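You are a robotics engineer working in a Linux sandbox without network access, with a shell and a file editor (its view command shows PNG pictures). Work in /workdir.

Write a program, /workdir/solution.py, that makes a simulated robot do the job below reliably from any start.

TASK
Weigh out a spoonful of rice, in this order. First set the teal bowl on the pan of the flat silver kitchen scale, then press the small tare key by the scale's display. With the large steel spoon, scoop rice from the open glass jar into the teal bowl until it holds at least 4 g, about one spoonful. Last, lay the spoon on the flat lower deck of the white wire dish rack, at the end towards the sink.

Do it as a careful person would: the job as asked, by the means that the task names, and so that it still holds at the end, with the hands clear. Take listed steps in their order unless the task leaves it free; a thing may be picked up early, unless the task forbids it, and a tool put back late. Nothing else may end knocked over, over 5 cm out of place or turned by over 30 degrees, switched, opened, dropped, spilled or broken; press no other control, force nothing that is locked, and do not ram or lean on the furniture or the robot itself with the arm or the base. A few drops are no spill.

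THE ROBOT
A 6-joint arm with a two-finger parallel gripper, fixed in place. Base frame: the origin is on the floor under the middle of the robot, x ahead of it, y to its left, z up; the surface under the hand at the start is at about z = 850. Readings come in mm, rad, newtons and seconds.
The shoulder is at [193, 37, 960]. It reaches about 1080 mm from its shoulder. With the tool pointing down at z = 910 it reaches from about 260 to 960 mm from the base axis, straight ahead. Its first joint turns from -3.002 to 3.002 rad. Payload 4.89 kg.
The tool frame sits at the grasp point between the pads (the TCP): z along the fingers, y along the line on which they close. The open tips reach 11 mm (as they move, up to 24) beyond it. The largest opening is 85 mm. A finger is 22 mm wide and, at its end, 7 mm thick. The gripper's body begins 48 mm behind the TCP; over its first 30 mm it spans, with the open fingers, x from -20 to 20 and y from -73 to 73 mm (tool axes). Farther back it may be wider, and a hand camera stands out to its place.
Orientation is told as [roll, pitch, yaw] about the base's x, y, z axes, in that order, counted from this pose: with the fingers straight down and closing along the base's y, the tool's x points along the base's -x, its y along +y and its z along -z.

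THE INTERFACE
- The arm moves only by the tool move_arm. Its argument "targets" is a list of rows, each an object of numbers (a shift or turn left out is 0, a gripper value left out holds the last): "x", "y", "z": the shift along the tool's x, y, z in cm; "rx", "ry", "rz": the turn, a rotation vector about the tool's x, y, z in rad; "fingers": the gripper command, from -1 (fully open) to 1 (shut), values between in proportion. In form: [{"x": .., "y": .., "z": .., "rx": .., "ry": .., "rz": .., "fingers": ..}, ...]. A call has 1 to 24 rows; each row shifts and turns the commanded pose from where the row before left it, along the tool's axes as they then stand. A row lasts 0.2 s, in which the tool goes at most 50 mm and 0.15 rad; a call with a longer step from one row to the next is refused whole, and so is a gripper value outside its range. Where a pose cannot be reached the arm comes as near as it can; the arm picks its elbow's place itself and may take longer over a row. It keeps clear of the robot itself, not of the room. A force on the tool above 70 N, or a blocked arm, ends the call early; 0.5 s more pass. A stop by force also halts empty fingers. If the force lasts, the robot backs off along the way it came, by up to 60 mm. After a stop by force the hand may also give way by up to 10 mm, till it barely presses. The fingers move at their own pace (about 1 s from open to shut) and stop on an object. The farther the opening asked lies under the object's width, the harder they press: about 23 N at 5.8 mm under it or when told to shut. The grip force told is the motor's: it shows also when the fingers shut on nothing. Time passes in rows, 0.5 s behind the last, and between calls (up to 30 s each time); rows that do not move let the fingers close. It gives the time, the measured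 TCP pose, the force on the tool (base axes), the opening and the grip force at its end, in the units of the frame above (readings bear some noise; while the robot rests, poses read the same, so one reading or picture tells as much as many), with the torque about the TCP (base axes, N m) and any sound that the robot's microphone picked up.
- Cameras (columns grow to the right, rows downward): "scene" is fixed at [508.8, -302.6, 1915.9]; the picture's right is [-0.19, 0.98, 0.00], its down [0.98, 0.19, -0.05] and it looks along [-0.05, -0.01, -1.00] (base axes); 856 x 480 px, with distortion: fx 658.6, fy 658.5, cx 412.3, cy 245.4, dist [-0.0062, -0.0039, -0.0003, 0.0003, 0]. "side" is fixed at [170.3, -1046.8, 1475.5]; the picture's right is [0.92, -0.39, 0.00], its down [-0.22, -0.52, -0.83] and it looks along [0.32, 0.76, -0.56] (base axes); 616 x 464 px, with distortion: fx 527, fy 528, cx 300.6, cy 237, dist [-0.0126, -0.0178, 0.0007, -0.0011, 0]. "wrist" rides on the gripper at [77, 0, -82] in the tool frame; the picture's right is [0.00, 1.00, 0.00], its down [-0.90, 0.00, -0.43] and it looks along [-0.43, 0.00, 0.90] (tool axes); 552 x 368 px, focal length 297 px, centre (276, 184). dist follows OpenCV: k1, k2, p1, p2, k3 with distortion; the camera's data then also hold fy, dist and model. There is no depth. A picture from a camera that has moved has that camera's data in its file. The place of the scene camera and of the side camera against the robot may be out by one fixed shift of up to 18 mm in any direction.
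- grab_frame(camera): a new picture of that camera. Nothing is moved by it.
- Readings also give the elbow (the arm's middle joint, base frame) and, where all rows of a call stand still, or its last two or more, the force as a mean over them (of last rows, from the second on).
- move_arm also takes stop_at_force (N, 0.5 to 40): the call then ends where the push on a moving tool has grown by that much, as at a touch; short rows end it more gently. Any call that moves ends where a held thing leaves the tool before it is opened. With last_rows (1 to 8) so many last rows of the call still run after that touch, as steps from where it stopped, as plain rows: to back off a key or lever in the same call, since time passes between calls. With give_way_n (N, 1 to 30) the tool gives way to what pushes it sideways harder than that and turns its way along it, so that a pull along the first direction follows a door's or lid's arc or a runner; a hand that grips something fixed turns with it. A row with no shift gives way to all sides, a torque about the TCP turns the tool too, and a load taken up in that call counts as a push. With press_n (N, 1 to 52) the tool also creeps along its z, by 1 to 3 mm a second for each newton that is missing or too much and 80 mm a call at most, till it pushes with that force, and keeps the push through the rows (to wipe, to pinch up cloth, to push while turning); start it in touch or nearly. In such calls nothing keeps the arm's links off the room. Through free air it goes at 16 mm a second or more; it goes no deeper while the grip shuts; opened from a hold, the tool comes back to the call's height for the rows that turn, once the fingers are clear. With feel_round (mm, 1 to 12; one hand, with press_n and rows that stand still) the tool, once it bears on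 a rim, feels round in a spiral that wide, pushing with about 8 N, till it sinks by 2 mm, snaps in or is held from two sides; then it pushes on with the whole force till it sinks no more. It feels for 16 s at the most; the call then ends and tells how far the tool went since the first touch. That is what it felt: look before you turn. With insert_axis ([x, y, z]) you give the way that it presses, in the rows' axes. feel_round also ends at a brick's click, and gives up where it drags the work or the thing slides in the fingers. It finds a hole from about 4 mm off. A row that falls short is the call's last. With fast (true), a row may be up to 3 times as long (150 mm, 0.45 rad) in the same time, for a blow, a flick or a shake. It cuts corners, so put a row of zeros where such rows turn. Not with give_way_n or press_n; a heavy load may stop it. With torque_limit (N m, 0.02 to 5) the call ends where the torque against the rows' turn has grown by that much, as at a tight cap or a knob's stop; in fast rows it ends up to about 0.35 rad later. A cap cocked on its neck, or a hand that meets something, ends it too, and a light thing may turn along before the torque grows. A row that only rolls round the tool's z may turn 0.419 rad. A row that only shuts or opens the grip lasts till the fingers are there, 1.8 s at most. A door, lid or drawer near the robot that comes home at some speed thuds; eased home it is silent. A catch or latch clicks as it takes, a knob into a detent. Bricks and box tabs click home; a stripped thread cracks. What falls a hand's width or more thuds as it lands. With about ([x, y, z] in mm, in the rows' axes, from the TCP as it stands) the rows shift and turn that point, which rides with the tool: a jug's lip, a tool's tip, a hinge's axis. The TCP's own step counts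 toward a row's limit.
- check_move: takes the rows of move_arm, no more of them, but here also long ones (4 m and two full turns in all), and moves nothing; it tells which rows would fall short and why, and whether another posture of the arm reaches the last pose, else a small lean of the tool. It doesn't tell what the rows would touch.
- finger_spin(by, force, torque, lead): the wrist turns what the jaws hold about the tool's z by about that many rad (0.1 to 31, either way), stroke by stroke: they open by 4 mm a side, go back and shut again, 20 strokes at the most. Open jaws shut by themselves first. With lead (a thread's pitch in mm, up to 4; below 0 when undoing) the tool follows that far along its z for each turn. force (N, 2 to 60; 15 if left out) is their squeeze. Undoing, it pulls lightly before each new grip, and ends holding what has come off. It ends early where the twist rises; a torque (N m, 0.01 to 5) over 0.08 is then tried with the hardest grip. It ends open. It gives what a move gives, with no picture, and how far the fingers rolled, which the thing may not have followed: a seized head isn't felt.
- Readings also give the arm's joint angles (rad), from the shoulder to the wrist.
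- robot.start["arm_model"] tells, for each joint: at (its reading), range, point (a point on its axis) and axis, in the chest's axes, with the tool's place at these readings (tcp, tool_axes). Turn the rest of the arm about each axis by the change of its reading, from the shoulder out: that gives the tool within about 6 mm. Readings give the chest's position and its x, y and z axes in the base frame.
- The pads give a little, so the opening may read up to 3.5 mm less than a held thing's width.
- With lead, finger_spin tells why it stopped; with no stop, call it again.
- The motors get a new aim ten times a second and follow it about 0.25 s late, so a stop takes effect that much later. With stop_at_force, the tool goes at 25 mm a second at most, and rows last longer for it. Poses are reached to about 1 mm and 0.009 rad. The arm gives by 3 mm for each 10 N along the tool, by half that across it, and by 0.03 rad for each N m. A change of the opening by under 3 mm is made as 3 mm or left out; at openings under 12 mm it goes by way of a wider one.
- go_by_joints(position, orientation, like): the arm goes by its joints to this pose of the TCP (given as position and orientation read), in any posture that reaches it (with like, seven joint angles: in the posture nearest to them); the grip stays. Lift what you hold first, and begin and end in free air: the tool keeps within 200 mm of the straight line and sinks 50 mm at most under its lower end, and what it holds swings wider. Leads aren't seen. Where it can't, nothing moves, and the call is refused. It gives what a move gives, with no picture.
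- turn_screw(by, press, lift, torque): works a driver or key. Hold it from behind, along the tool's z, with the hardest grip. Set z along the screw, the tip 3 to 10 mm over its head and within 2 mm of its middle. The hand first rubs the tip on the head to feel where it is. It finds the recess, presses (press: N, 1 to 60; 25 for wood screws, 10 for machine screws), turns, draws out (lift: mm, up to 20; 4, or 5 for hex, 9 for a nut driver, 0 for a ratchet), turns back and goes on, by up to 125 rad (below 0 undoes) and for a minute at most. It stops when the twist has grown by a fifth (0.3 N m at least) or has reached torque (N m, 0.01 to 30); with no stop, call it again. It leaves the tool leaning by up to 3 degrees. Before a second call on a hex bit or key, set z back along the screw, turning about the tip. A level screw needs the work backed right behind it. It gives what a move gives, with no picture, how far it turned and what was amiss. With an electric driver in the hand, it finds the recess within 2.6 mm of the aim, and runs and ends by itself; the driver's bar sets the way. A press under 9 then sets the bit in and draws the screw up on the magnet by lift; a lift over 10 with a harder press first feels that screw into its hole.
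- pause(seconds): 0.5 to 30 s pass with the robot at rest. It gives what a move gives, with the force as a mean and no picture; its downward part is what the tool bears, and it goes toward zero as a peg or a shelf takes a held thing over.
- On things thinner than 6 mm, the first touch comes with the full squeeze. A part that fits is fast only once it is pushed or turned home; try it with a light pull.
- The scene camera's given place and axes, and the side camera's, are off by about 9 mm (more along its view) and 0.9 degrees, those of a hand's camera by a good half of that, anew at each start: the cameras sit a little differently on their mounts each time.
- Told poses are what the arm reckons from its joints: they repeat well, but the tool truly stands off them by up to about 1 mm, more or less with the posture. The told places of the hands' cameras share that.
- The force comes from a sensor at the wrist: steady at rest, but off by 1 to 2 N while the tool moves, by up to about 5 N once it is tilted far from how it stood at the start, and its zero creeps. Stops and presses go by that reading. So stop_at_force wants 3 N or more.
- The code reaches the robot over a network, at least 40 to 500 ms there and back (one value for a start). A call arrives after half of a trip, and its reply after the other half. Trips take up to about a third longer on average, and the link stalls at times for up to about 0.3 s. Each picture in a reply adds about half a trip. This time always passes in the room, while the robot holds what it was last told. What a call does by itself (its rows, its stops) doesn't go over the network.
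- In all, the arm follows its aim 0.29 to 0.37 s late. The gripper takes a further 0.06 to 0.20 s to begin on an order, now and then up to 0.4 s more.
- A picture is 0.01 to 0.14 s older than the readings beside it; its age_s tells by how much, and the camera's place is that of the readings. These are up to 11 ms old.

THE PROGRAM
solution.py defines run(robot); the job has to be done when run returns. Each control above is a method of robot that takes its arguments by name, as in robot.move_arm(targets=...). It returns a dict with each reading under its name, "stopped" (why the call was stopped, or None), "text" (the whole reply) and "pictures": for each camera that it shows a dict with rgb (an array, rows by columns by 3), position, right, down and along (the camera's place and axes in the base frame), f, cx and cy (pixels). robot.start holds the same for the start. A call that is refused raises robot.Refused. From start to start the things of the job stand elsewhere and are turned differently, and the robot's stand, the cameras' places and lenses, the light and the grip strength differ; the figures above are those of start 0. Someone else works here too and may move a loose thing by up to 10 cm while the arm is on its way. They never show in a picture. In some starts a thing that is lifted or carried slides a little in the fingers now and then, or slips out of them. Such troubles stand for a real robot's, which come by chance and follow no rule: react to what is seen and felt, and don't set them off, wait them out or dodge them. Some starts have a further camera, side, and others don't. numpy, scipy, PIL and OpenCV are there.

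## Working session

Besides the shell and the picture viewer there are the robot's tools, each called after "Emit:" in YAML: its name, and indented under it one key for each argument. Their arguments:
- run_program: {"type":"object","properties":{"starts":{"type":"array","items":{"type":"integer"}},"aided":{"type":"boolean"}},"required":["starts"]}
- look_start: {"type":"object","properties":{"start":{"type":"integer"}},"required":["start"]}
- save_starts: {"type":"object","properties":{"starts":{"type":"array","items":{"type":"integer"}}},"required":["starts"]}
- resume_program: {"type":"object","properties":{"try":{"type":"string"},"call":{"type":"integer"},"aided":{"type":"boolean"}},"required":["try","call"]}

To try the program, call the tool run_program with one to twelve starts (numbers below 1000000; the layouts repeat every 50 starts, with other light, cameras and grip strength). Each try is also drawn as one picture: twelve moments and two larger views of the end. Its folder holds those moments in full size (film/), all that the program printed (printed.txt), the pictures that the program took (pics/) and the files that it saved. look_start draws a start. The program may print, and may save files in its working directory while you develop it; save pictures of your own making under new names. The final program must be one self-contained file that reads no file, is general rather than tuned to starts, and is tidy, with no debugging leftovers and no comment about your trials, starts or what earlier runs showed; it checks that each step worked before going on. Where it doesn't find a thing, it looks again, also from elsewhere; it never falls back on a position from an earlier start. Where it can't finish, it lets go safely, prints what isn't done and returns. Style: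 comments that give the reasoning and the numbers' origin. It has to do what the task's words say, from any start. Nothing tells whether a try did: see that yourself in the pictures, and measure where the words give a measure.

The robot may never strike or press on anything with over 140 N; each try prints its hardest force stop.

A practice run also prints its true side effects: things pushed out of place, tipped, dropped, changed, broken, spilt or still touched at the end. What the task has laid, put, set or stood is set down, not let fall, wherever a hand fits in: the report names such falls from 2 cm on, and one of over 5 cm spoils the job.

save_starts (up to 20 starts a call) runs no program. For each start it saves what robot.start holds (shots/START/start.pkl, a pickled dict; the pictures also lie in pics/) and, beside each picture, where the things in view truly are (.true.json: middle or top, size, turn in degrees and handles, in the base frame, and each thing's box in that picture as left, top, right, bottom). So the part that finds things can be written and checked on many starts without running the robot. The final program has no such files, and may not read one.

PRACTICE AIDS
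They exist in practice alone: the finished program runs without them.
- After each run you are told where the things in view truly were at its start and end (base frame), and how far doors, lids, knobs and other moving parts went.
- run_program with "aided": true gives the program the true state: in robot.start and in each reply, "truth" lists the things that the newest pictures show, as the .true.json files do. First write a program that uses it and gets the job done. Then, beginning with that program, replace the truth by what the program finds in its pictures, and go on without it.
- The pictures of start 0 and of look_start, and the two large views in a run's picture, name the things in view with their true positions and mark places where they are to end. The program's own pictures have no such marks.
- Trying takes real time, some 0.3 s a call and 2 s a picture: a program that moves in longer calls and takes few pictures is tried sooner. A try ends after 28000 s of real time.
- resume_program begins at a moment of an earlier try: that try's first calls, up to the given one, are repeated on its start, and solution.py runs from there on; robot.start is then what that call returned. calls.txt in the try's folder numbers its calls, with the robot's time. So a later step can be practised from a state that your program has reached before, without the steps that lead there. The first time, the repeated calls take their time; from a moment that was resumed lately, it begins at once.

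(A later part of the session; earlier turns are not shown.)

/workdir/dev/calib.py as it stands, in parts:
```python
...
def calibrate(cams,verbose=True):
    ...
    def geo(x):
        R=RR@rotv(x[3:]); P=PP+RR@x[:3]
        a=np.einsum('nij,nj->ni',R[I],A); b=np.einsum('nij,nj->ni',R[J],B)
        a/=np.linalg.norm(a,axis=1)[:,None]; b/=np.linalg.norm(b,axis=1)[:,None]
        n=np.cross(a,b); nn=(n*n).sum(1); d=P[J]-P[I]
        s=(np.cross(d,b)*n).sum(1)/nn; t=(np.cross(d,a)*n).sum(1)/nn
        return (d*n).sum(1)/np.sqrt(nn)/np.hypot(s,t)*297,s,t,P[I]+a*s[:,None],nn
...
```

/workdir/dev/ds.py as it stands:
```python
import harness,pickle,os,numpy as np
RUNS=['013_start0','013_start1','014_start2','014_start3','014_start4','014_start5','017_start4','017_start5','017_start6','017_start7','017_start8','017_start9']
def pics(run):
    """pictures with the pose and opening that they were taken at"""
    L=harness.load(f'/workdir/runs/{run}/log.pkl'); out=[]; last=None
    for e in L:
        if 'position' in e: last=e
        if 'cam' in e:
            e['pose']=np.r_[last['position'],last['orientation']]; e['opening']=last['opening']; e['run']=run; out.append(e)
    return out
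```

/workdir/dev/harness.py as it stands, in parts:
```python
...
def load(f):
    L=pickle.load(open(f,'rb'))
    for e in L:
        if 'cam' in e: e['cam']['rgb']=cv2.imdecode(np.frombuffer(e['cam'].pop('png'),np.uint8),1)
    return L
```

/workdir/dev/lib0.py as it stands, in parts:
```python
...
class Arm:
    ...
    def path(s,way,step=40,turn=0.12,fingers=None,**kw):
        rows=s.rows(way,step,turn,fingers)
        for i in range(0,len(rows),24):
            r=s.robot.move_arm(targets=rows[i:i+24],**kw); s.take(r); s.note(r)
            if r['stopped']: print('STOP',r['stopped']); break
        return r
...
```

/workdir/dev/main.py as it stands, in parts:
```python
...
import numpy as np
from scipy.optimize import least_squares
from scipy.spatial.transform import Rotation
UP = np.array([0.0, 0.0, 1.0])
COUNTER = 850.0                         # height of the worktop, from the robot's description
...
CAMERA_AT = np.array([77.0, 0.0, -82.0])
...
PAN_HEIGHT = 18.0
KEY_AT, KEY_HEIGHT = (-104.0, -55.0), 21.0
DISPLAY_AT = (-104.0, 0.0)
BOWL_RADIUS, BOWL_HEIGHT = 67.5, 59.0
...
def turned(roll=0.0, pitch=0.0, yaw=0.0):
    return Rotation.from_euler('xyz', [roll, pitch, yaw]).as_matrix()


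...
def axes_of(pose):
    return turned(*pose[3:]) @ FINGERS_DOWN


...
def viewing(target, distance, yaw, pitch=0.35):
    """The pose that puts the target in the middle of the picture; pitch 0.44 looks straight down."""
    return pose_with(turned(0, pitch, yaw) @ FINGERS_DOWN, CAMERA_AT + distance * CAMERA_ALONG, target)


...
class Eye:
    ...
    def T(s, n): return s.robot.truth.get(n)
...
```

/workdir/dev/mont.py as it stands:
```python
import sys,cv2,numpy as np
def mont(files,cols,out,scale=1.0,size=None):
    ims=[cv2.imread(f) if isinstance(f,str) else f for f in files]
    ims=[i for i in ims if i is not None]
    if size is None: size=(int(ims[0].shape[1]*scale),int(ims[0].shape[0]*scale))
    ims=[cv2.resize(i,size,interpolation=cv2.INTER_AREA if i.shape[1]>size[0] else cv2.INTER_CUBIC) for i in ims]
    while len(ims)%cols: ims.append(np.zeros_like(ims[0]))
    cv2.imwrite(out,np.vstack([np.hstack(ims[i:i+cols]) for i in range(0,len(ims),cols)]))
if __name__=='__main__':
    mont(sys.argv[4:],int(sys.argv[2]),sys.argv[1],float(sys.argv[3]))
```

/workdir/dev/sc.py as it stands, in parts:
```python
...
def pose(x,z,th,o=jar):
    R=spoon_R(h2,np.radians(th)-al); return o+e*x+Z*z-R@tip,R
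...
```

View /workdir/dev/m1.png

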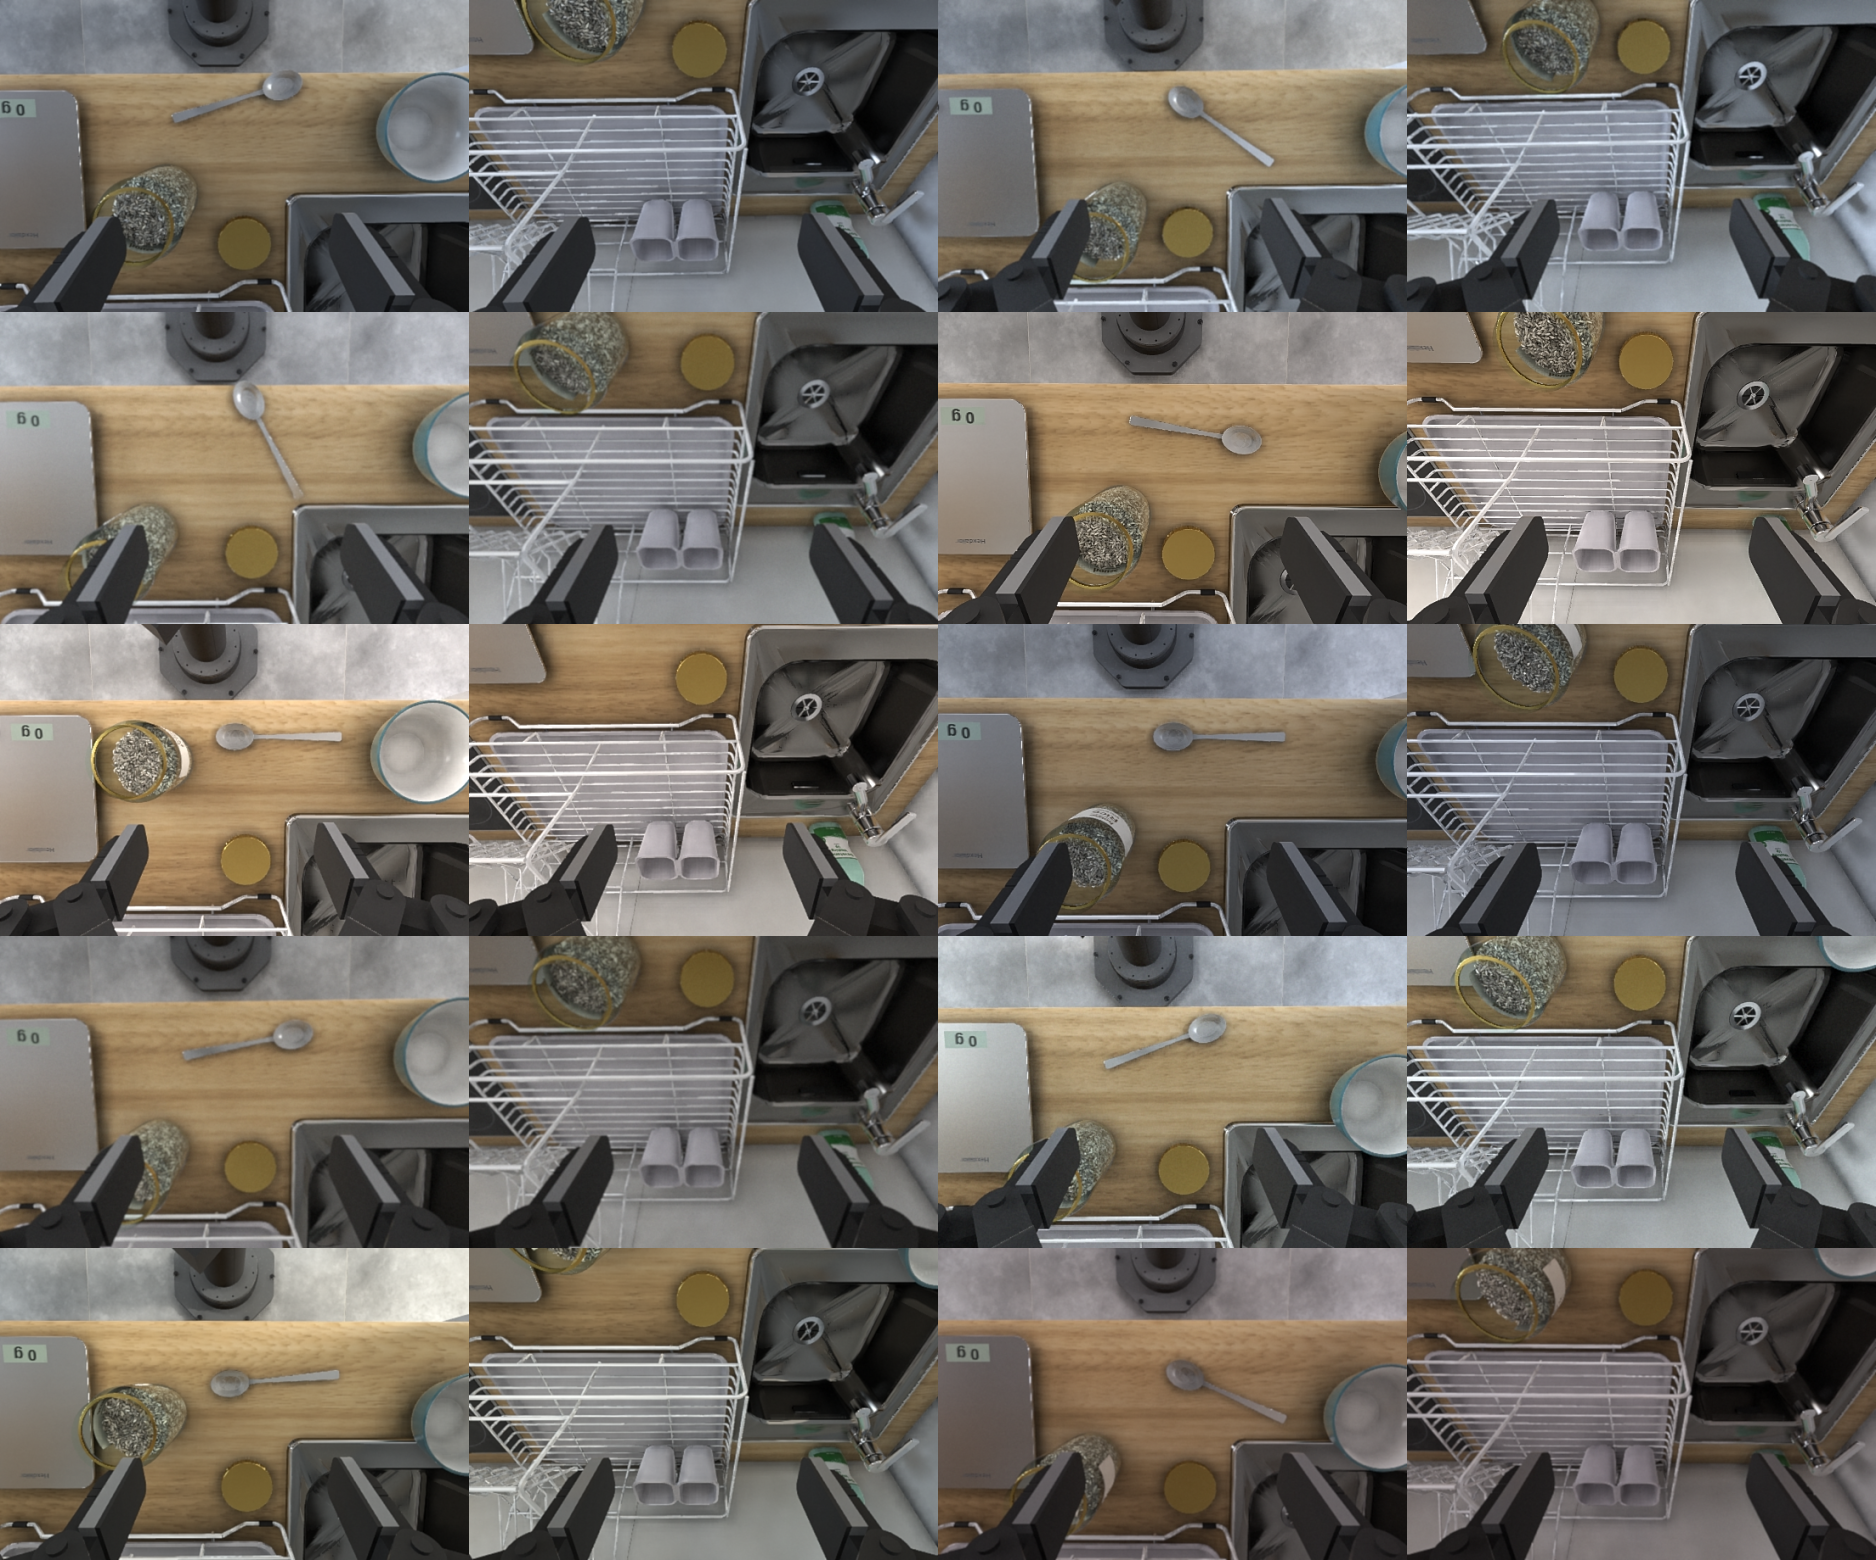

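```bash
cd /workdir/dev; python3 -c "
import scipy,cv2,numpy,sys;print(scipy.__version__,cv2.__version__,numpy.__version__,sys.version)
import ds
P=ds.pics('017_start8')
for k,v in P[16]['truth'].items(): print(k,v)
print({k:v for k,v in P[16]['cam'].items() if k!='rgb'}); print(P[16]['pose'],P[16]['fresh'])
import main as M
R=M.axes_of(P[16]['pose']); c=P[16]['cam']; print(R.T@(c['position']-P[16]['pose'][:3]),R.T@c['along'],R.T@c['right'],R.T@c['down'])
for e in P: print(e['n'],e['tag'],e['opening'],end=' | ')
"
```

```text
1.16.1 4.12.0 2.3.5 3.13.15 (main, Aug  5 2026, 12:25:43) [GCC 15.3.0]
bowl {'name': 'bowl', 'centre': [169.0, -564.0, 898.0], 'size': [136.0, 133.0, 59.0], 'yaw': -177.0, 'tilt': 0, 'foot_top_z': [868.0, 927.0]}
kitchen scale pan {'name': 'kitchen scale pan', 'top': [170.0, -564.0, 868.0], 'size': [146.0, 140.0], 'yaw': -138.0}
kitchen scale tare button {'name': 'kitchen scale tare button', 'centre': [59.0, -524.0, 869.0], 'handles': [[59.0, -524.0, 871.0]], 'moves': 'slides', 'axis': [0.0, 0.0, -1.0], 'now': -0.0, 'shut_open': [0.0, 2.0]}
spoon {'name': 'spoon', 'centre': [385.0, -279.0, 853.0], 'size': [189.0, 39.0, 6.0], 'yaw': -133.0, 'tilt': 0, 'foot_top_z': [850.0, 856.0]}
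rice jar {'name': 'rice jar', 'centre': [289.0, -434.0, 924.0], 'size': [90.0, 90.0, 148.0], 'yaw': -80.0, 'tilt': 0, 'foot_top_z': [850.0, 998.0]}
dish rack {'name': 'dish rack', 'top': [551.0, -618.0, 901.0], 'size': [170.0, 220.0], 'yaw': -138.0}
lid {'name': 'lid', 'centre': [462.0, -425.0, 858.0], 'size': [77.0, 76.0, 15.0], 'yaw': 132.0, 'tilt': 0, 'foot_top_z': [850.0, 865.0]}
dish rack body {'name': 'dish rack', 'centre': [497.0, -707.0, 988.0], 'size': [437.0, 349.0, 275.0], 'yaw': -138.0, 'tilt': 0, 'foot_top_z': [850.0, 1126.0]}
{'position': array([  72.6, -456.5, 1090.7]), 'right': array([0.7428, 0.6695, 0.0026]), 'down': array([ 0.6487, -0.7208,  0.244 ]), 'along': array([ 0.1653, -0.1796, -0.9697]), 'f': 296.7, 'cx': 276.0, 'cy': 184.0, 'age_s': 0.047}
[ 1.125e+02 -5.004e+02  9.956e+02  0.000e+00  1.990e-01 -8.380e-01] ['bowl', 'kitchen scale pan', 'kitchen scale tare button', 'spoon', 'rice jar', 'dish rack', 'kitchen scale', 'hob power key', 'back ring key', 'front ring key', 'hob minus key', 'lid', 'hob plus key', 'dish rack']
[ 76.95179995  -0.29099849 -81.49580237] [-0.43095774  0.00272504  0.90231166] [ 0.00124645  0.99999077 -0.00240097] [-9.02349950e-01  3.34067407e-06 -4.30888497e-01]
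0  85.2 | 2 survey/look 85.2 | 4 survey/look_at/look 85.2 | 6 survey/look_at/look 85.2 | 8 survey/look_at/look 85.2 | 10 survey/look_at/look 85.2 | 12 survey/look_at/look 85.2 | 14 survey/look_at/look 85.2 | 16 set_bowl/search/look_at/look 85.2 | 19 set_bowl/take_bowl/close_in/look 41.6 | 22 set_bowl/take_bowl/look 41.6 | 25 set_bowl/carry_bowl/still_seated/look 4.4 | 28 set_bowl/carry_bowl/still_seated/look 4.4 | 34 set_bowl/search/look_at/look 36.0 | 37 tare/read_scale/look_at/look 0.0 | 39 tare/close_in/look 0.0 | 44 tare/read_scale/look_at/look 0.0 | 46 fill_bowl/hold_spoon/search/look_at/look 0.0 | 49 fill_bowl/hold_spoon/take_spoon/close_in/look 26.0 | 52 fill_bowl/hold_spoon/take_spoon/look 26.0 | 56 fill_bowl/hold_spoon/take_spoon/still_seated/look 12.0 | 58 fill_bowl/rehearse/look 12.0 | 60 fill_bowl/rehearse/look 12.0 | 62 fill_bowl/rehearse/look 12.0 | 65 fill_bowl/rehearse/look 12.0 | 67 fill_bowl/rehearse/look 12.0 | 74 fill_bowl/rehearse/look 12.0 | 81 fill_bowl/rehearse/look 12.0 | 83 fill_bowl/rehearse/look 12.0 | 85 rack_spoon/hold_spoon/lay_spoon/still_seated/look 12.0 | 92 rack_spoon/hold_spoon/search/look_at/look 24.0 | 95 rack_spoon/hold_spoon/take_spoon/close_in/look 26.8 | 98 rack_spoon/hold_spoon/take_spoon/look 26.8 | 102 rack_spoon/hold_spoon/take_spoon/still_seated/look 12.0 | 104 rack_spoon/lay_spoon/still_seated/look 12.0 | 111 rack_spoon/look_at/look 24.0 | 
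```

```bash
cd /workdir/dev; python3 - <<'EOF'
import ds,cv2,numpy as np
from mont import mont
ims=[]
for r,ks in (('017_start8',(3,5,12,19)),('017_start9',(3,5,12,19))):
    P=ds.pics(r)
    for k in ks:
        L=np.log(cv2.GaussianBlur(P[k]['cam']['rgb'].astype(np.float32),(0,0),1)+8)
        w=L[...,0]-L[...,2]; g=L[...,1]-(L[...,0]+L[...,2])/2
        f=lambda a,s: cv2.cvtColor(np.clip(100+a*s,0,255).astype(np.uint8),cv2.COLOR_GRAY2BGR)
        ims+=[P[k]['cam']['rgb'][:,:,::-1].copy(),f(w,130),f(g,500)]
mont(ims,6,'m1.png',0.6)
EOF
```

```text
(no output)
```

View /workdir/dev/m1.png

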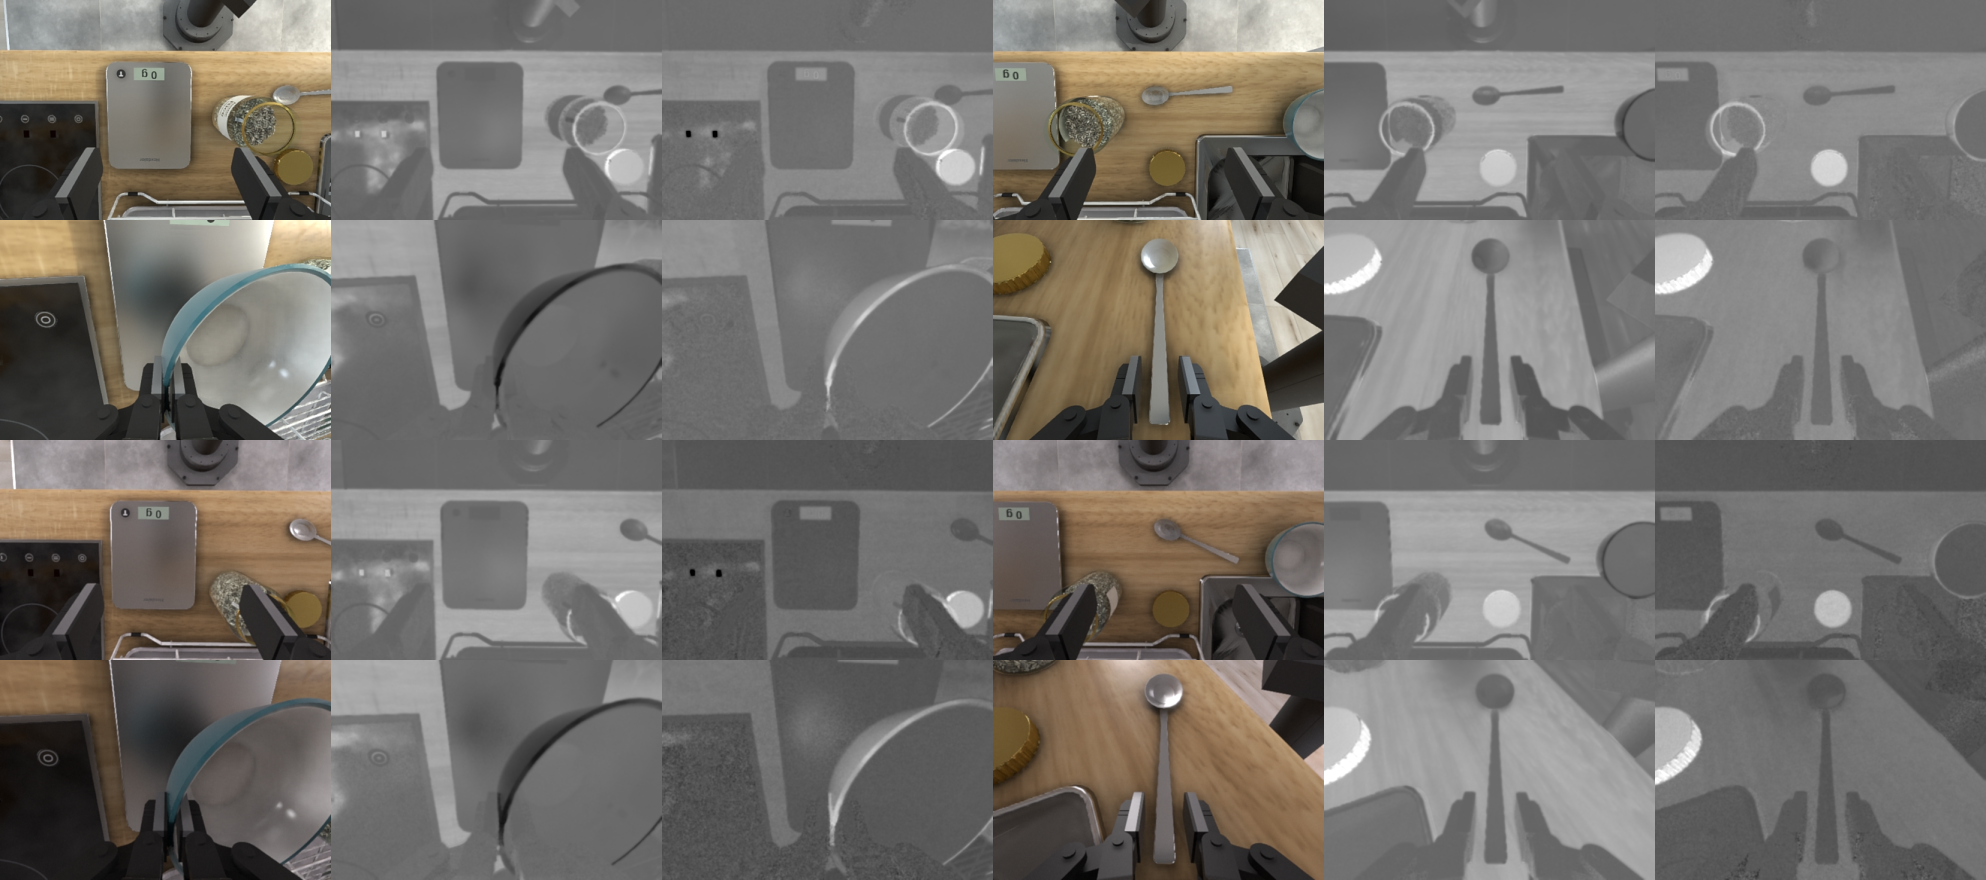

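```bash
cd /workdir/dev; python3 - <<'EOF'
import pickle,numpy as np,main as M
for s in range(0,20,2):
    st=pickle.load(open(f'../shots/{s}/start.pkl','rb')); c=st['pictures']['wrist']; pose=np.r_[st['position'],st['orientation']]; R=M.axes_of(pose)
    print(s,(R.T@(c['position']-pose[:3])).round(1),(R.T@c['along']).round(3),(R.T@c['right']).round(3),c['f'],c['cx'],c['cy'],c['rgb'].shape,[k for k in c if k not in('rgb','position','right','down','along','f','cx','cy')])
EOF
cat > src/c_eye.py <<'EOF'

# ---------------------------------------------------------------- outlines

# Differences of logarithms don't depend on a camera's gain or colour cast. The three channels are
# lightness, warmth (red over blue) and greenness, each in units of a clear edge.
CHANNELS = np.array([(1, 1, 1), (6, 0, -6), (-10, 20, -10)], np.float32)
LIGHT, WARM, GREEN = np.eye(3)


def outline(corners, count, rise):
    """Evenly spread probes on a line through corners (x, y, z). Each holds its place, the way to
    the line's right (the outside, going anticlockwise) and the colour that rises that way."""
    corners = np.asarray(corners, float)
    run = np.r_[0, np.cumsum(np.linalg.norm(np.diff(corners, axis=0), axis=1))]
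    marks = (np.arange(count) + 0.5) * run[-1] / count
    points, ahead = (np.array([np.interp(m, run, c) for c in corners.T]).T for m in (marks, marks + 0.01))
    right = np.cross(ahead - points, UP)
    return np.c_[points, right / np.linalg.norm(right, axis=1)[:, None], np.tile(rise, (count, 1))]


def oval(x, y, z, long, wide, start=0.0, end=2 * np.pi):
    return [(x + long * np.cos(a), y + wide * np.sin(a), z) for a in np.linspace(start, end, 60)]


def box(x, y, z, long, wide, corner=0.01):
    corners = [p for k, (i, j) in enumerate(((1, 1), (-1, 1), (-1, -1), (1, -1))) for p in oval(
        x + i * (long - corner), y + j * (wide - corner), z, corner, corner, k * np.pi / 2, (k + 1) * np.pi / 2)]
    return corners + corners[:1]


def stripe(corners, count, colour):
    """A thin line of some colour: the colour rises towards it from either side."""
    sides = [outline(way, count, -colour) for way in (corners, corners[::-1])]
    return np.vstack(sides)
EOF
```

```text
0 [ 76.8   0.1 -81.6] [-0.43  -0.001  0.903] [0.    1.    0.001] 296.7 276.0 184.0 (368, 552, 3) ['age_s']
2 [ 77.1  -0.4 -81.7] [-0.43  -0.     0.903] [0.001 1.    0.001] 296.7 276.0 184.0 (368, 552, 3) ['age_s']
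4 [ 76.7  -0.1 -81.6] [-0.43  -0.     0.903] [-0.001  1.     0.   ] 296.7 276.0 184.0 (368, 552, 3) ['age_s']
6 [ 76.8  -0.3 -81.5] [-0.431 -0.002  0.902] [-0.     1.     0.002] 296.7 276.0 184.0 (368, 552, 3) ['age_s']
8 [ 76.9  -0.2 -81.5] [-0.432  0.     0.902] [ 0.  1. -0.] 296.7 276.0 184.0 (368, 552, 3) ['age_s']
10 [ 76.9  -0.5 -81.5] [-0.43   0.002  0.903] [ 0.001  1.    -0.002] 296.7 276.0 184.0 (368, 552, 3) ['age_s']
12 [ 77.1  -0.1 -81.8] [-0.43  -0.001  0.903] [-0.001  1.     0.   ] 296.7 276.0 184.0 (368, 552, 3) ['age_s']
14 [ 76.6  -0.4 -82. ] [-0.43   0.001  0.903] [-0.001  1.    -0.001] 296.7 276.0 184.0 (368, 552, 3) ['age_s']
16 [ 76.9  -0.1 -81.3] [-0.43  -0.003  0.903] [-0.002  1.     0.003] 296.7 276.0 184.0 (368, 552, 3) ['age_s']
18 [ 77.   -0.  -81.5] [-0.43   0.     0.903] [0.001 1.    0.   ] 296.7 276.0 184.0 (368, 552, 3) ['age_s']
```

```bash
cd /workdir/dev; sed -i 's/^CAMERA_AT = .*/CAMERA_AT = np.array([76.9, 0.0, -81.6])/; s/^CAMERA_ALONG = .*/CAMERA_AXES = np.array([(0, 1, 0), (-0.9026, 0, -0.4305), (-0.4305, 0, 0.9026)]).T    # right, down, along/; s/distance \* CAMERA_ALONG/distance * CAMERA_AXES[:, 2]/; s/import least_squares/import least_squares, minimize/' src/a_head.py
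cat > src/c_eye.py <<'EOF'

# ---------------------------------------------------------------- outlines

# Differences of logarithms don't depend on a camera's gain or colour cast. These weigh the
# logarithms of red, green and blue so that a faint but clear edge comes to about 1.
LIGHT = np.array([1.5, 1.5, 1.5])
WARM = np.array([7.0, 0.0, -7.0])       # wood against steel
GREEN = np.array([-12.0, 24.0, -12.0])  # the display against steel
TEAL = np.array([-7.0, 7.0, 0.0])       # the bowl's rim against wood and white
YELLOW = np.array([-2.0, 9.0, -7.0])    # the jar's ring against wood and rice


def outline(corners, count, colour):
    """Evenly spread probes on a line through corners (x, y, z). Each holds its place, the way to
    the line's left (the inside, going anticlockwise) and the colour that grows that way."""
    corners = np.asarray(corners, float)
    run = np.r_[0, np.cumsum(np.linalg.norm(np.diff(corners, axis=0), axis=1))]
    marks = (np.arange(count) + 0.5) * run[-1] / count
    points, ahead = (np.array([np.interp(m, run, c) for c in corners.T]).T for m in (marks, marks + 0.01))
    left = np.cross(UP, ahead - points)
    return np.c_[points, left / np.linalg.norm(left, axis=1)[:, None], np.tile(colour, (count, 1))]


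def oval(x, y, z, long, wide, start=0.0, end=2 * np.pi):
    return [(x + long * np.cos(a), y + wide * np.sin(a), z) for a in np.linspace(start, end, 60)]


def oblong(x, y, z, long, wide, corner=0.1):
    corners = [p for k, (i, j) in enumerate(((1, 1), (-1, 1), (-1, -1), (1, -1))) for p in oval(
        x + i * (long - corner), y + j * (wide - corner), z, corner, corner, k * np.pi / 2, (k + 1) * np.pi / 2)]
    return corners + corners[:1]


def ring(height, inner, outer, colour):
    return np.vstack([outline(oval(0, 0, height, r, r), 48, c) for r, c in ((inner, -colour), (outer, colour))])


SCALE = np.vstack([outline(oblong(-18, 0, 16, 110, 85, 18), 60, -WARM),
                   outline(oblong(*DISPLAY_AT, PAN_HEIGHT, 15, 31), 40, GREEN),
                   outline(oval(*KEY_AT, KEY_HEIGHT, 9, 9), 20, -LIGHT)])
BOWL = ring(BOWL_HEIGHT - 1, 64, 67, TEAL)
JAR = ring(135, 37, 41, YELLOW)
SPOON = np.vstack([outline(oval(67, 0, 6, 28, 19.7, -2.9, 2.9), 44, -WARM),
                   outline([(39, 3.5, 2.5), (25, 3.2, 2.5), (-94.5, 6.5, 2.5)], 26, -WARM),
                   outline([(-94.5, -6.5, 2.5), (25, -3.2, 2.5), (39, -3.5, 2.5)], 26, -WARM),
                   outline([(-94.5, 5, 2.5), (-94.5, -5, 2.5)], 6, -WARM)])


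# ---------------------------------------------------------------- seeing

class View:
    """A picture of the wrist camera."""

    def __init__(self, picture, opening, mount):
        self.rgb, self.opening = picture['rgb'], opening
        self.lens = np.array([(picture['f'], 0, picture['cx']), (0, picture['f'], picture['cy']), (0, 0, 1)])
        self.told = np.array(picture['position']), np.array([picture[k] for k in ('right', 'down', 'along')]).T
        self.remount(mount)

    def remount(self, mount):
        """Correct the camera's told place by a shift and a turn along its own axes."""
        self.position = self.told[0] + self.told[1] @ mount[:3]
        self.axes = self.told[1] @ Rotation.from_rotvec(mount[3:]).as_matrix()
        tool_axes = self.told[1] @ CAMERA_AXES.T
        self.tool = self.told[0] - tool_axes @ CAMERA_AT, tool_axes
        self.blurred = {}
        hidden = np.zeros(self.rgb.shape[:2], np.uint8)
        half = self.opening / 2
        for side in (-1, 1):            # each finger, and the links behind it
            for ends in ([(12, half - 1, half + 9, 26 - half / 4), (14, half - 1, half + 18, -30)],
                         [(20, half + 2, half + 27, -18 - half / 4), (22, half / 2, 78, -55)]):
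                corners = [(i * x, side * y, z) for x, *ys, z in ends for y in ys for i in (-1, 1)]
                pixels = self.pixels(self.tool[0] + corners @ tool_axes.T)
                cv2.fillConvexPoly(hidden, cv2.convexHull(pixels.round().astype(np.int32)), 1)
        self.hidden = hidden > 0

    def pixels(self, points):
        rays = (points - self.position) @ self.axes @ self.lens.T
        return rays[..., :2] / rays[..., 2:]

    def colours(self, blur):
        """The logarithms of the colours, NaN where the hand hides the view."""
        if blur not in self.blurred:
            self.blurred[blur] = cv2.GaussianBlur(np.log(self.rgb.astype(np.float32) + 8), (0, 0), blur)
            self.blurred[blur][self.hidden] = np.nan
        return self.blurred[blur]

    def votes(self, shape, trials, blur, plane):
        """How well each probe of a shape meets its edge, from -1 to 1, for each trial. A trial is
        a place (x, y, heading) in a plane (origin, axes), a height and a slope along the shape."""
        x, y, heading, lift, slope = np.float32(trials).T[..., None]
        cos, sin = np.cos(heading), np.sin(heading)
        matrix = np.float32(self.lens @ self.axes.T @ np.c_[plane[1], plane[0] - self.position])

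        def seen(points, whole):
            a, b, c = np.float32(points).T
            spot = cos * a - sin * b + whole * x, sin * a + cos * b + whole * y, c + slope * a + whole * lift
            return np.array([m[0] * spot[0] + m[1] * spot[1] + m[2] * spot[2] + whole * m[3] for m in matrix])

        rays, across = seen(shape[:, :3], 1), seen(shape[:, 3:6], 0)
        middle = rays[:2] / np.maximum(rays[2], 1)
        across = across[:2] - middle * across[2]
        across *= 1.5 * blur / (np.hypot(*across) + 1e-6)
        inside, outside = (cv2.remap(self.colours(blur), *(middle + s * across), cv2.INTER_LINEAR,
                                     borderValue=(np.nan,) * 3) for s in (1, -1))
        step = np.einsum('tpc,pc->tp', inside - outside, np.float32(shape[:, 6:]))
        return step / (1 + np.abs(step))


WORKTOP = COUNTER * UP, np.eye(3)


def grid(*values):
    """Trials with all combinations of these values; those left out are 0."""
    columns = np.meshgrid(*map(np.float32, values + (0,) * (5 - len(values))), indexing='ij')
    return np.stack(columns, axis=-1).reshape(-1, 5)


def around(middle, reach, step):
    return middle + np.arange(-reach, reach + step / 2, step)


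def fit(views, shape, trials, steps, blur, plane=WORKTOP, share=0.6):
    """The trial that suits the pictures best, refined, and its mean vote. Probes out of sight
    count against it only once less than the given share of them is in sight."""
    def score(trials, blur, probes=shape):
        scores = []
        for first in range(0, len(trials), 5000):
            votes = np.hstack([view.votes(probes, trials[first:first + 5000], blur, plane) for view in views])
            seen = np.isfinite(votes)
            scores.append(np.sum(votes, axis=1, where=seen) / np.maximum(seen.sum(axis=1), share * seen.shape[1]))
        return np.concatenate(scores)

    if len(trials) > 20000:
        trials = trials[np.argsort(-score(trials, blur, shape[::5]))[:20000]]
    best = trials[np.argsort(-score(trials, blur))[:30]]
    random = np.random.default_rng(0)
    for k in range(14):                 # each of the best climbs by ever smaller steps
        cloud = best[:, None] + 0.6 * 0.85 ** k * np.multiply(steps, random.normal(size=(len(best), 16, 5)))
        cloud[:, 0] = best
        scores = score(cloud.reshape(-1, 5), blur if k < 4 else 1.0).reshape(len(best), -1)
        best = cloud[np.arange(len(best)), scores.argmax(axis=1)]
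    best = best[scores.max(axis=1).argmax()]
    simplex = np.vstack([best, best + 0.2 * np.diag(steps)[np.nonzero(steps)]])
    free = np.nonzero(steps)[0]

    def misfit(values):
        best[free] = values
        return -score(best[None], 1.0)[0]

    result = minimize(misfit, best[free], method='Nelder-Mead',
                      options={'initial_simplex': simplex[:, free], 'xatol': 0.01, 'fatol': 1e-4})
    return best, -misfit(result.x)


def calibrated(views):
    """The camera's true seat: the shift and turn that make the rays to the same speck of wood,
    tile or rice from different views meet."""
    specks = []
    for view in views:
        grey = cv2.createCLAHE(3, (6, 4)).apply(cv2.cvtColor(view.rgb, cv2.COLOR_RGB2GRAY))
        free = cv2.erode(np.uint8(~view.hidden), np.ones((31, 31), np.uint8))
        points, looks = cv2.SIFT_create(contrastThreshold=0.02).detectAndCompute(grey, free)
        rays = np.array([(*point.pt, 1) for point in points]) @ np.linalg.inv(view.lens).T
        specks.append((rays / np.linalg.norm(rays, axis=1)[:, None], looks))
    pairs = [(i, j, specks[i][0][m.queryIdx], specks[j][0][m.trainIdx])
             for i, j in itertools.combinations(range(len(views)), 2)
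             for m, runner_up in cv2.BFMatcher().knnMatch(specks[i][1], specks[j][1], k=2)
             if m.distance < 0.8 * runner_up.distance]
    first, second, rays_first, rays_second = map(np.array, zip(*pairs))
    places, axes = (np.array(told) for told in zip(*(view.told for view in views)))

    def misses(mount):
        """By how many pixels the rays of each pair miss each other, and if they meet in the room."""
        true_axes, true_places = axes @ Rotation.from_rotvec(mount[3:]).as_matrix(), places + axes @ mount[:3]
        a = np.einsum('nij,nj->ni', true_axes[first], rays_first)
        b = np.einsum('nij,nj->ni', true_axes[second], rays_second)
        normal, base = np.cross(a, b), true_places[second] - true_places[first]
        square = np.sum(normal ** 2, axis=1)
        depths = np.array([np.sum(np.cross(base, ray) * normal, axis=1) / square for ray in (b, a)])
        miss = np.sum(base * normal, axis=1) / np.sqrt(square) / np.hypot(*depths) * views[0].lens[0, 0]
        return miss, np.all((100 < depths) & (depths < 2000), axis=0) & (square > 0.003)

    mount = np.zeros(6)
    miss, sound = misses(mount)
    sound &= np.abs(miss) < 12
    usual = np.repeat([10, 0.015], 3)   # about twice the errors that the description gives
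    for tolerance in (3, 1, 0.4):
        mount = least_squares(lambda m: np.r_[misses(m)[0][sound], 0.3 * m / usual], mount,
                              loss='cauchy', f_scale=tolerance, x_scale=usual).x
    return mount, int(np.sum(np.abs(misses(mount)[0][sound]) < 1))
EOF
cat > mk.sh <<'EOF'
cd /workdir/dev/src && cat a_head.py b_arm.py c_eye.py d_job.py > ../main.py
EOF
sh mk.sh
cat >> ds.py <<'EOF'
import main as M
def views(run):
    P=pics(run); f=f'/workdir/runs/{run}/mount.pkl'
    for e in P: e['view']=M.View(e['cam'],e['opening'],np.zeros(6))
    if not os.path.exists(f):
        m=M.calibrated([e['view'] for e in P if e['tag']=='survey/look_at/look']); pickle.dump(m,open(f,'wb')); print(run,m[0][:3].round(1),np.degrees(m[0][3:]).round(2),m[1])
    m=pickle.load(open(f,'rb'))[0]
    for e in P: e['view'].remount(m)
    return P
def place(e,n):
    t=e['truth'].get(n)
    if t is None: return None
    if 'top' in t: return np.r_[t['top'][:2],np.radians(t['yaw']+90),0,0]
    return np.r_[t['centre'][:2],np.radians(t['yaw']) if n=='spoon' else 0,t['foot_top_z'][0]-850,0]
def draw(v,shape,trial,plane=M.WORKTOP,im=None,k=1,col=(0,0,255)):
    import cv2
    if im is None:
        im=v.rgb[:,:,::-1].copy(); im[v.hidden&((np.indices(v.hidden.shape).sum(0)%4)==0)]=(255,0,255); im=cv2.resize(im,None,fx=k,fy=k,interpolation=cv2.INTER_CUBIC)
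    if shape is not None and trial is not None:
        p=shape[:,:3]@M.turned(yaw=trial[2]).T+[trial[0],trial[1],trial[3]]; p[:,2]+=trial[4]*shape[:,0]
        for u in v.pixels(plane[0]+p@plane[1].T):
            if np.all(np.abs(u)<3000): cv2.circle(im,tuple(int(x) for x in ((u+0.5)*k-0.5)*8),10,col,-1,cv2.LINE_AA,3)
    return im
EOF
python3 - <<'EOF'
import ds,cv2,numpy as np,main as M
from mont import mont
ims=[]
for r in ds.RUNS:
    P=ds.views(r)
    if r in('013_start0','013_start1','014_start4'):
        for k in (3,9,14,20):
            e=P[k]; im=None
            for n,s in (('kitchen scale pan',M.SCALE),('bowl',M.BOWL),('rice jar',M.JAR),('spoon',M.SPOON)): im=ds.draw(e['view'],s,ds.place(e,n),im=im)
            ims.append(im)
mont(ims,4,'m1.png',0.9)
EOF
```

```text
013_start0 [ 2.6 -0.5 12.3] [0.49 0.68 0.76] 1033
013_start1 [-0.4  0.9 -7.8] [-0.18 -0.23  0.41] 671
014_start2 [-3.5 -1.4  6.6] [-0.06 -0.16  0.35] 801
014_start3 [-1.9  3.  12.1] [ 0.38 -0.33 -0.13] 986
014_start4 [  1.9   1.1 -11.4] [0.33 0.17 0.42] 957
014_start5 [ 0.8 -3.4  8.5] [0.19 0.39 0.03] 822
017_start4 [  2.    1.1 -11.5] [0.32 0.16 0.42] 968
017_start5 [ 0.8 -3.1  8.6] [0.24 0.41 0.01] 874
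017_start6 [0.3 2.1 2.5] [-0.43 -0.35  0.13] 591
017_start7 [ 2.3  4.6 -4.7] [-0.12  0.49 -0.09] 567
017_start8 [-1.8 -2.3  1. ] [-0.26  0.42  0.02] 1211
017_start9 [-2.9  1.8  7.1] [ 0.24 -0.27 -0.16] 944
```

View /workdir/dev/m1.png

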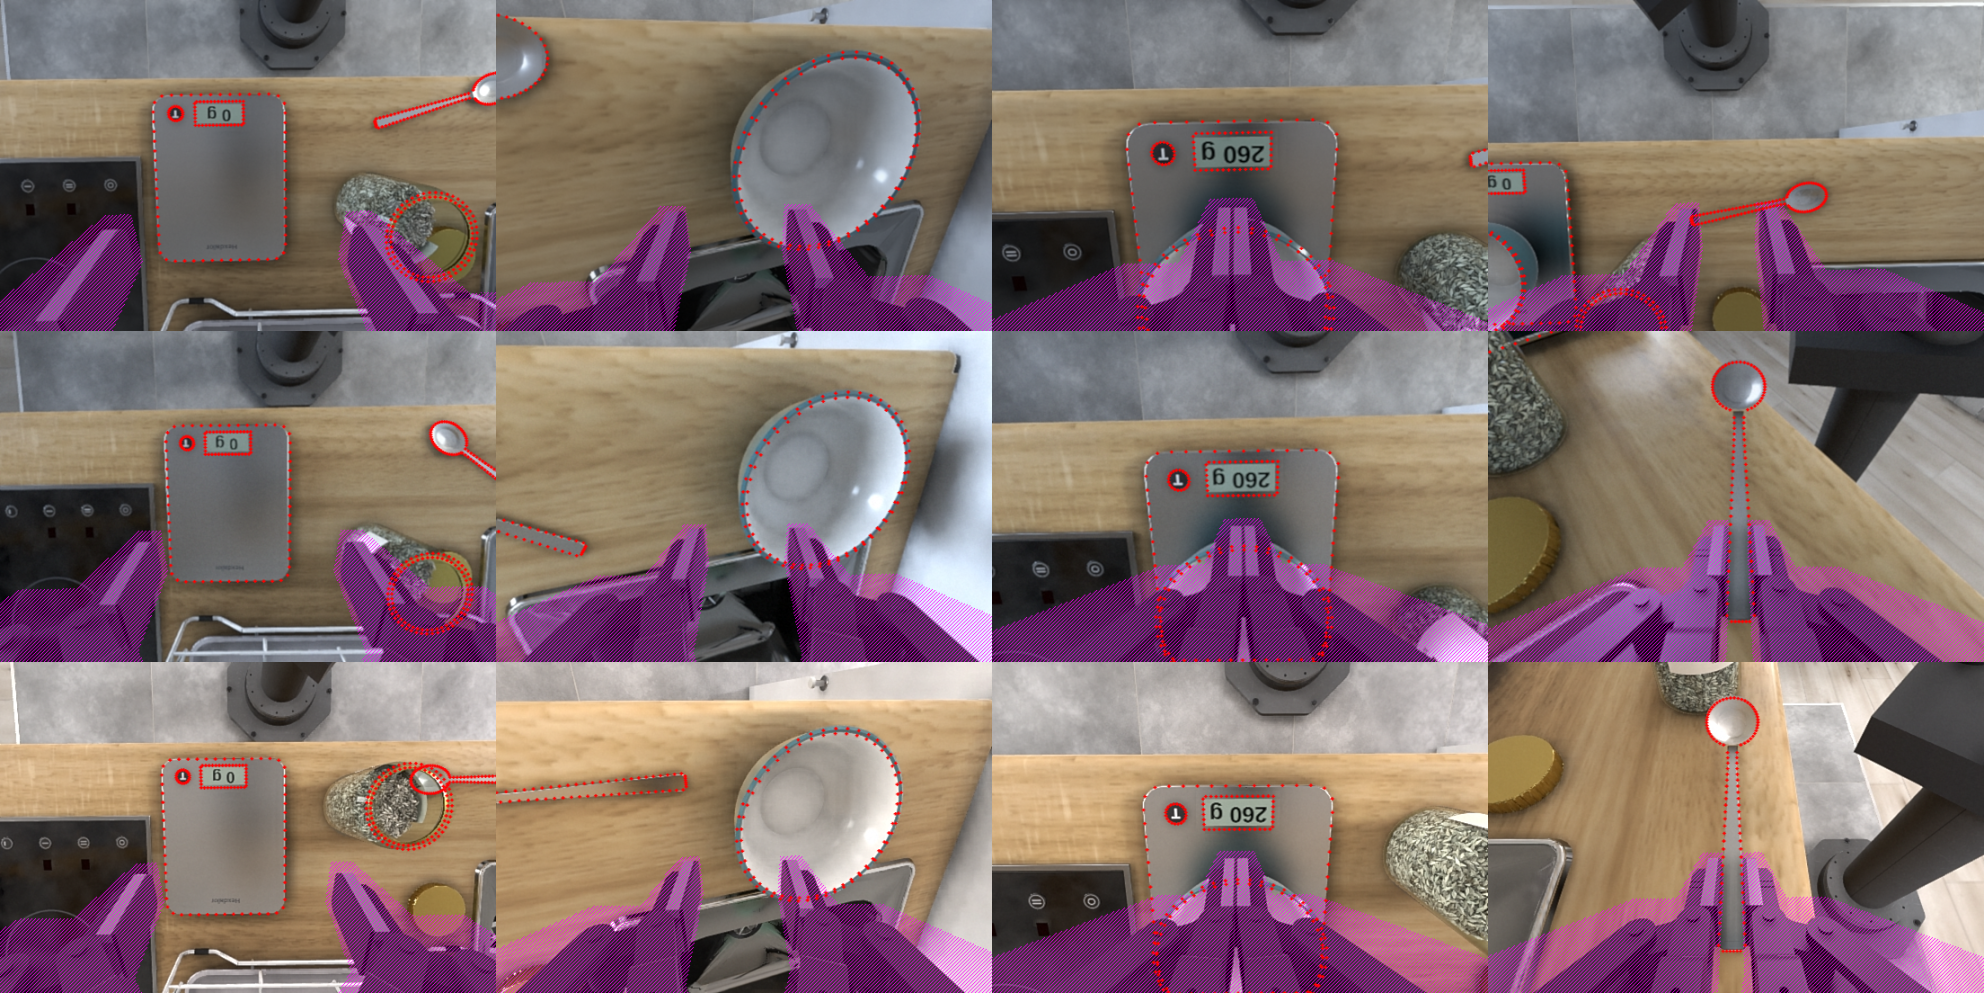

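```bash
cd /workdir/dev; cat > dims.py <<'EOF'
import ds,numpy as np,main as M
from main import *
from scipy.optimize import minimize
D=[]
for r in ds.RUNS[:6]+ds.RUNS[8:]:
    for e in ds.views(r):
        e['view'].colours(1.0); del e['cam']; D.append(e)
def opt(name,make,x0,sel):
    E=[(e['view'],ds.place(e,name)) for e in D if name in e['fresh'] and sel(e)]
    s=make(*x0); E=[(v,p) for v,p in E if np.isfinite(v.votes(s,p[None],1.0,WORKTOP)).mean()>0.6]
    f=lambda x:-np.mean([np.nanmean(v.votes(s,p[None],1.0,WORKTOP)) for s in [make(*x)] for v,p in E])
    r=minimize(f,x0,method='Nelder-Mead',options=dict(initial_simplex=np.vstack([x0,x0+np.eye(len(x0))]),xatol=0.03,fatol=1e-4,maxfev=400))
    print(name,len(E),round(-f(x0),3),round(-r.fun,3),r.x.round(1))
free=lambda e:not 2<e['opening']<14
opt('bowl',lambda h,a,b:ring(h,a,b,TEAL),np.array([58,64,67.]),free)
opt('rice jar',lambda h,a,b:ring(h,a,b,YELLOW),np.array([135,37,41.]),lambda e:'rehearse' not in e['tag'] and 'rack' not in e['tag'])
opt('kitchen scale pan',lambda *x:outline(oblong(*x),60,-WARM),np.array([-18,0,16,110,85,18.]),lambda e:True)
opt('kitchen scale pan',lambda *x:outline(oblong(*x),60,GREEN),np.array([-104,0,18,15,31.]),lambda e:True)
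opt('kitchen scale pan',lambda x,y,z,r:outline(oval(x,y,z,r,r),60,-LIGHT),np.array([-104,-55,21,9.]),lambda e:True)
lying=lambda e:free(e) and e['truth']['spoon']['centre'][2]<856
opt('spoon',lambda x,z,a,b:outline(oval(x,0,z,a,b,-2.9,2.9),44,-WARM),np.array([67,6,28,19.7]),lying)
def handle(e,z,a,b,c):
    return np.vstack([outline([(39,c,z),(25,b,z),(e,a,z)],26,-WARM),outline([(e,-a,z),(25,-b,z),(39,-c,z)],26,-WARM),outline([(e,5,z),(e,-5,z)],6,-WARM)])
opt('spoon',handle,np.array([-94.5,2.5,6.5,3.2,3.5]),lying)
EOF
time python3 dims.py
```

```text
bowl 47 0.371 0.47 [57.8 64.3 68.5]
rice jar 62 0.031 0.498 [132.1  34.1  38.4]
kitchen scale pan 78 0.562 0.582 [-17.4  -0.4  16.5 110.3  85.7  20.6]
kitchen scale pan 124 0.348 0.502 [-1.037e+02 -1.000e-01  1.860e+01  1.240e+01  3.010e+01]
kitchen scale pan 108 0.602 0.65 [-103.5  -55.2   18.8    9.1]
spoon 123 0.535 0.574 [66.7  7.4 28.7 20.2]
spoon 121 0.614 0.622 [-94.8   3.    7.1   3.1   4.4]
real	0m16.215s
user	0m14.374s
sys	0m1.838s
```

```bash
cd /workdir/dev; python3 - <<'EOF'
import ds,cv2,numpy as np,main as M
from mont import mont
ims=[]
for r in ('017_start8','014_start3'):
    P=ds.views(r)
    for k in (6,7):
        e=P[k]; v=e['view']; im=cv2.resize(v.rgb[:,:,::-1],None,fx=1.75,fy=1.75,interpolation=cv2.INTER_CUBIC); pl=ds.place(e,'dish rack')
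        W=[[(x,-310,50),(x,103,50)] for x in (84,61,38,16,-7,-30,-53,-75,-97,-119)]+[[(-139,-319,149),(-139,113,149)],[(-139,113,149),(204,113,149)],[(-140,-319,272),(-140,-102,272)],[(-140,-102,272),(204,-102,272)],[(-119,-3,48),(84,-3,48)]]
        ims.append(ds.draw(v,np.vstack([M.outline(w,8,M.LIGHT) for w in W]),pl,im=im,k=1.75))
mont(ims,2,'m1.png',1)
EOF
```

```text
(no output)
```

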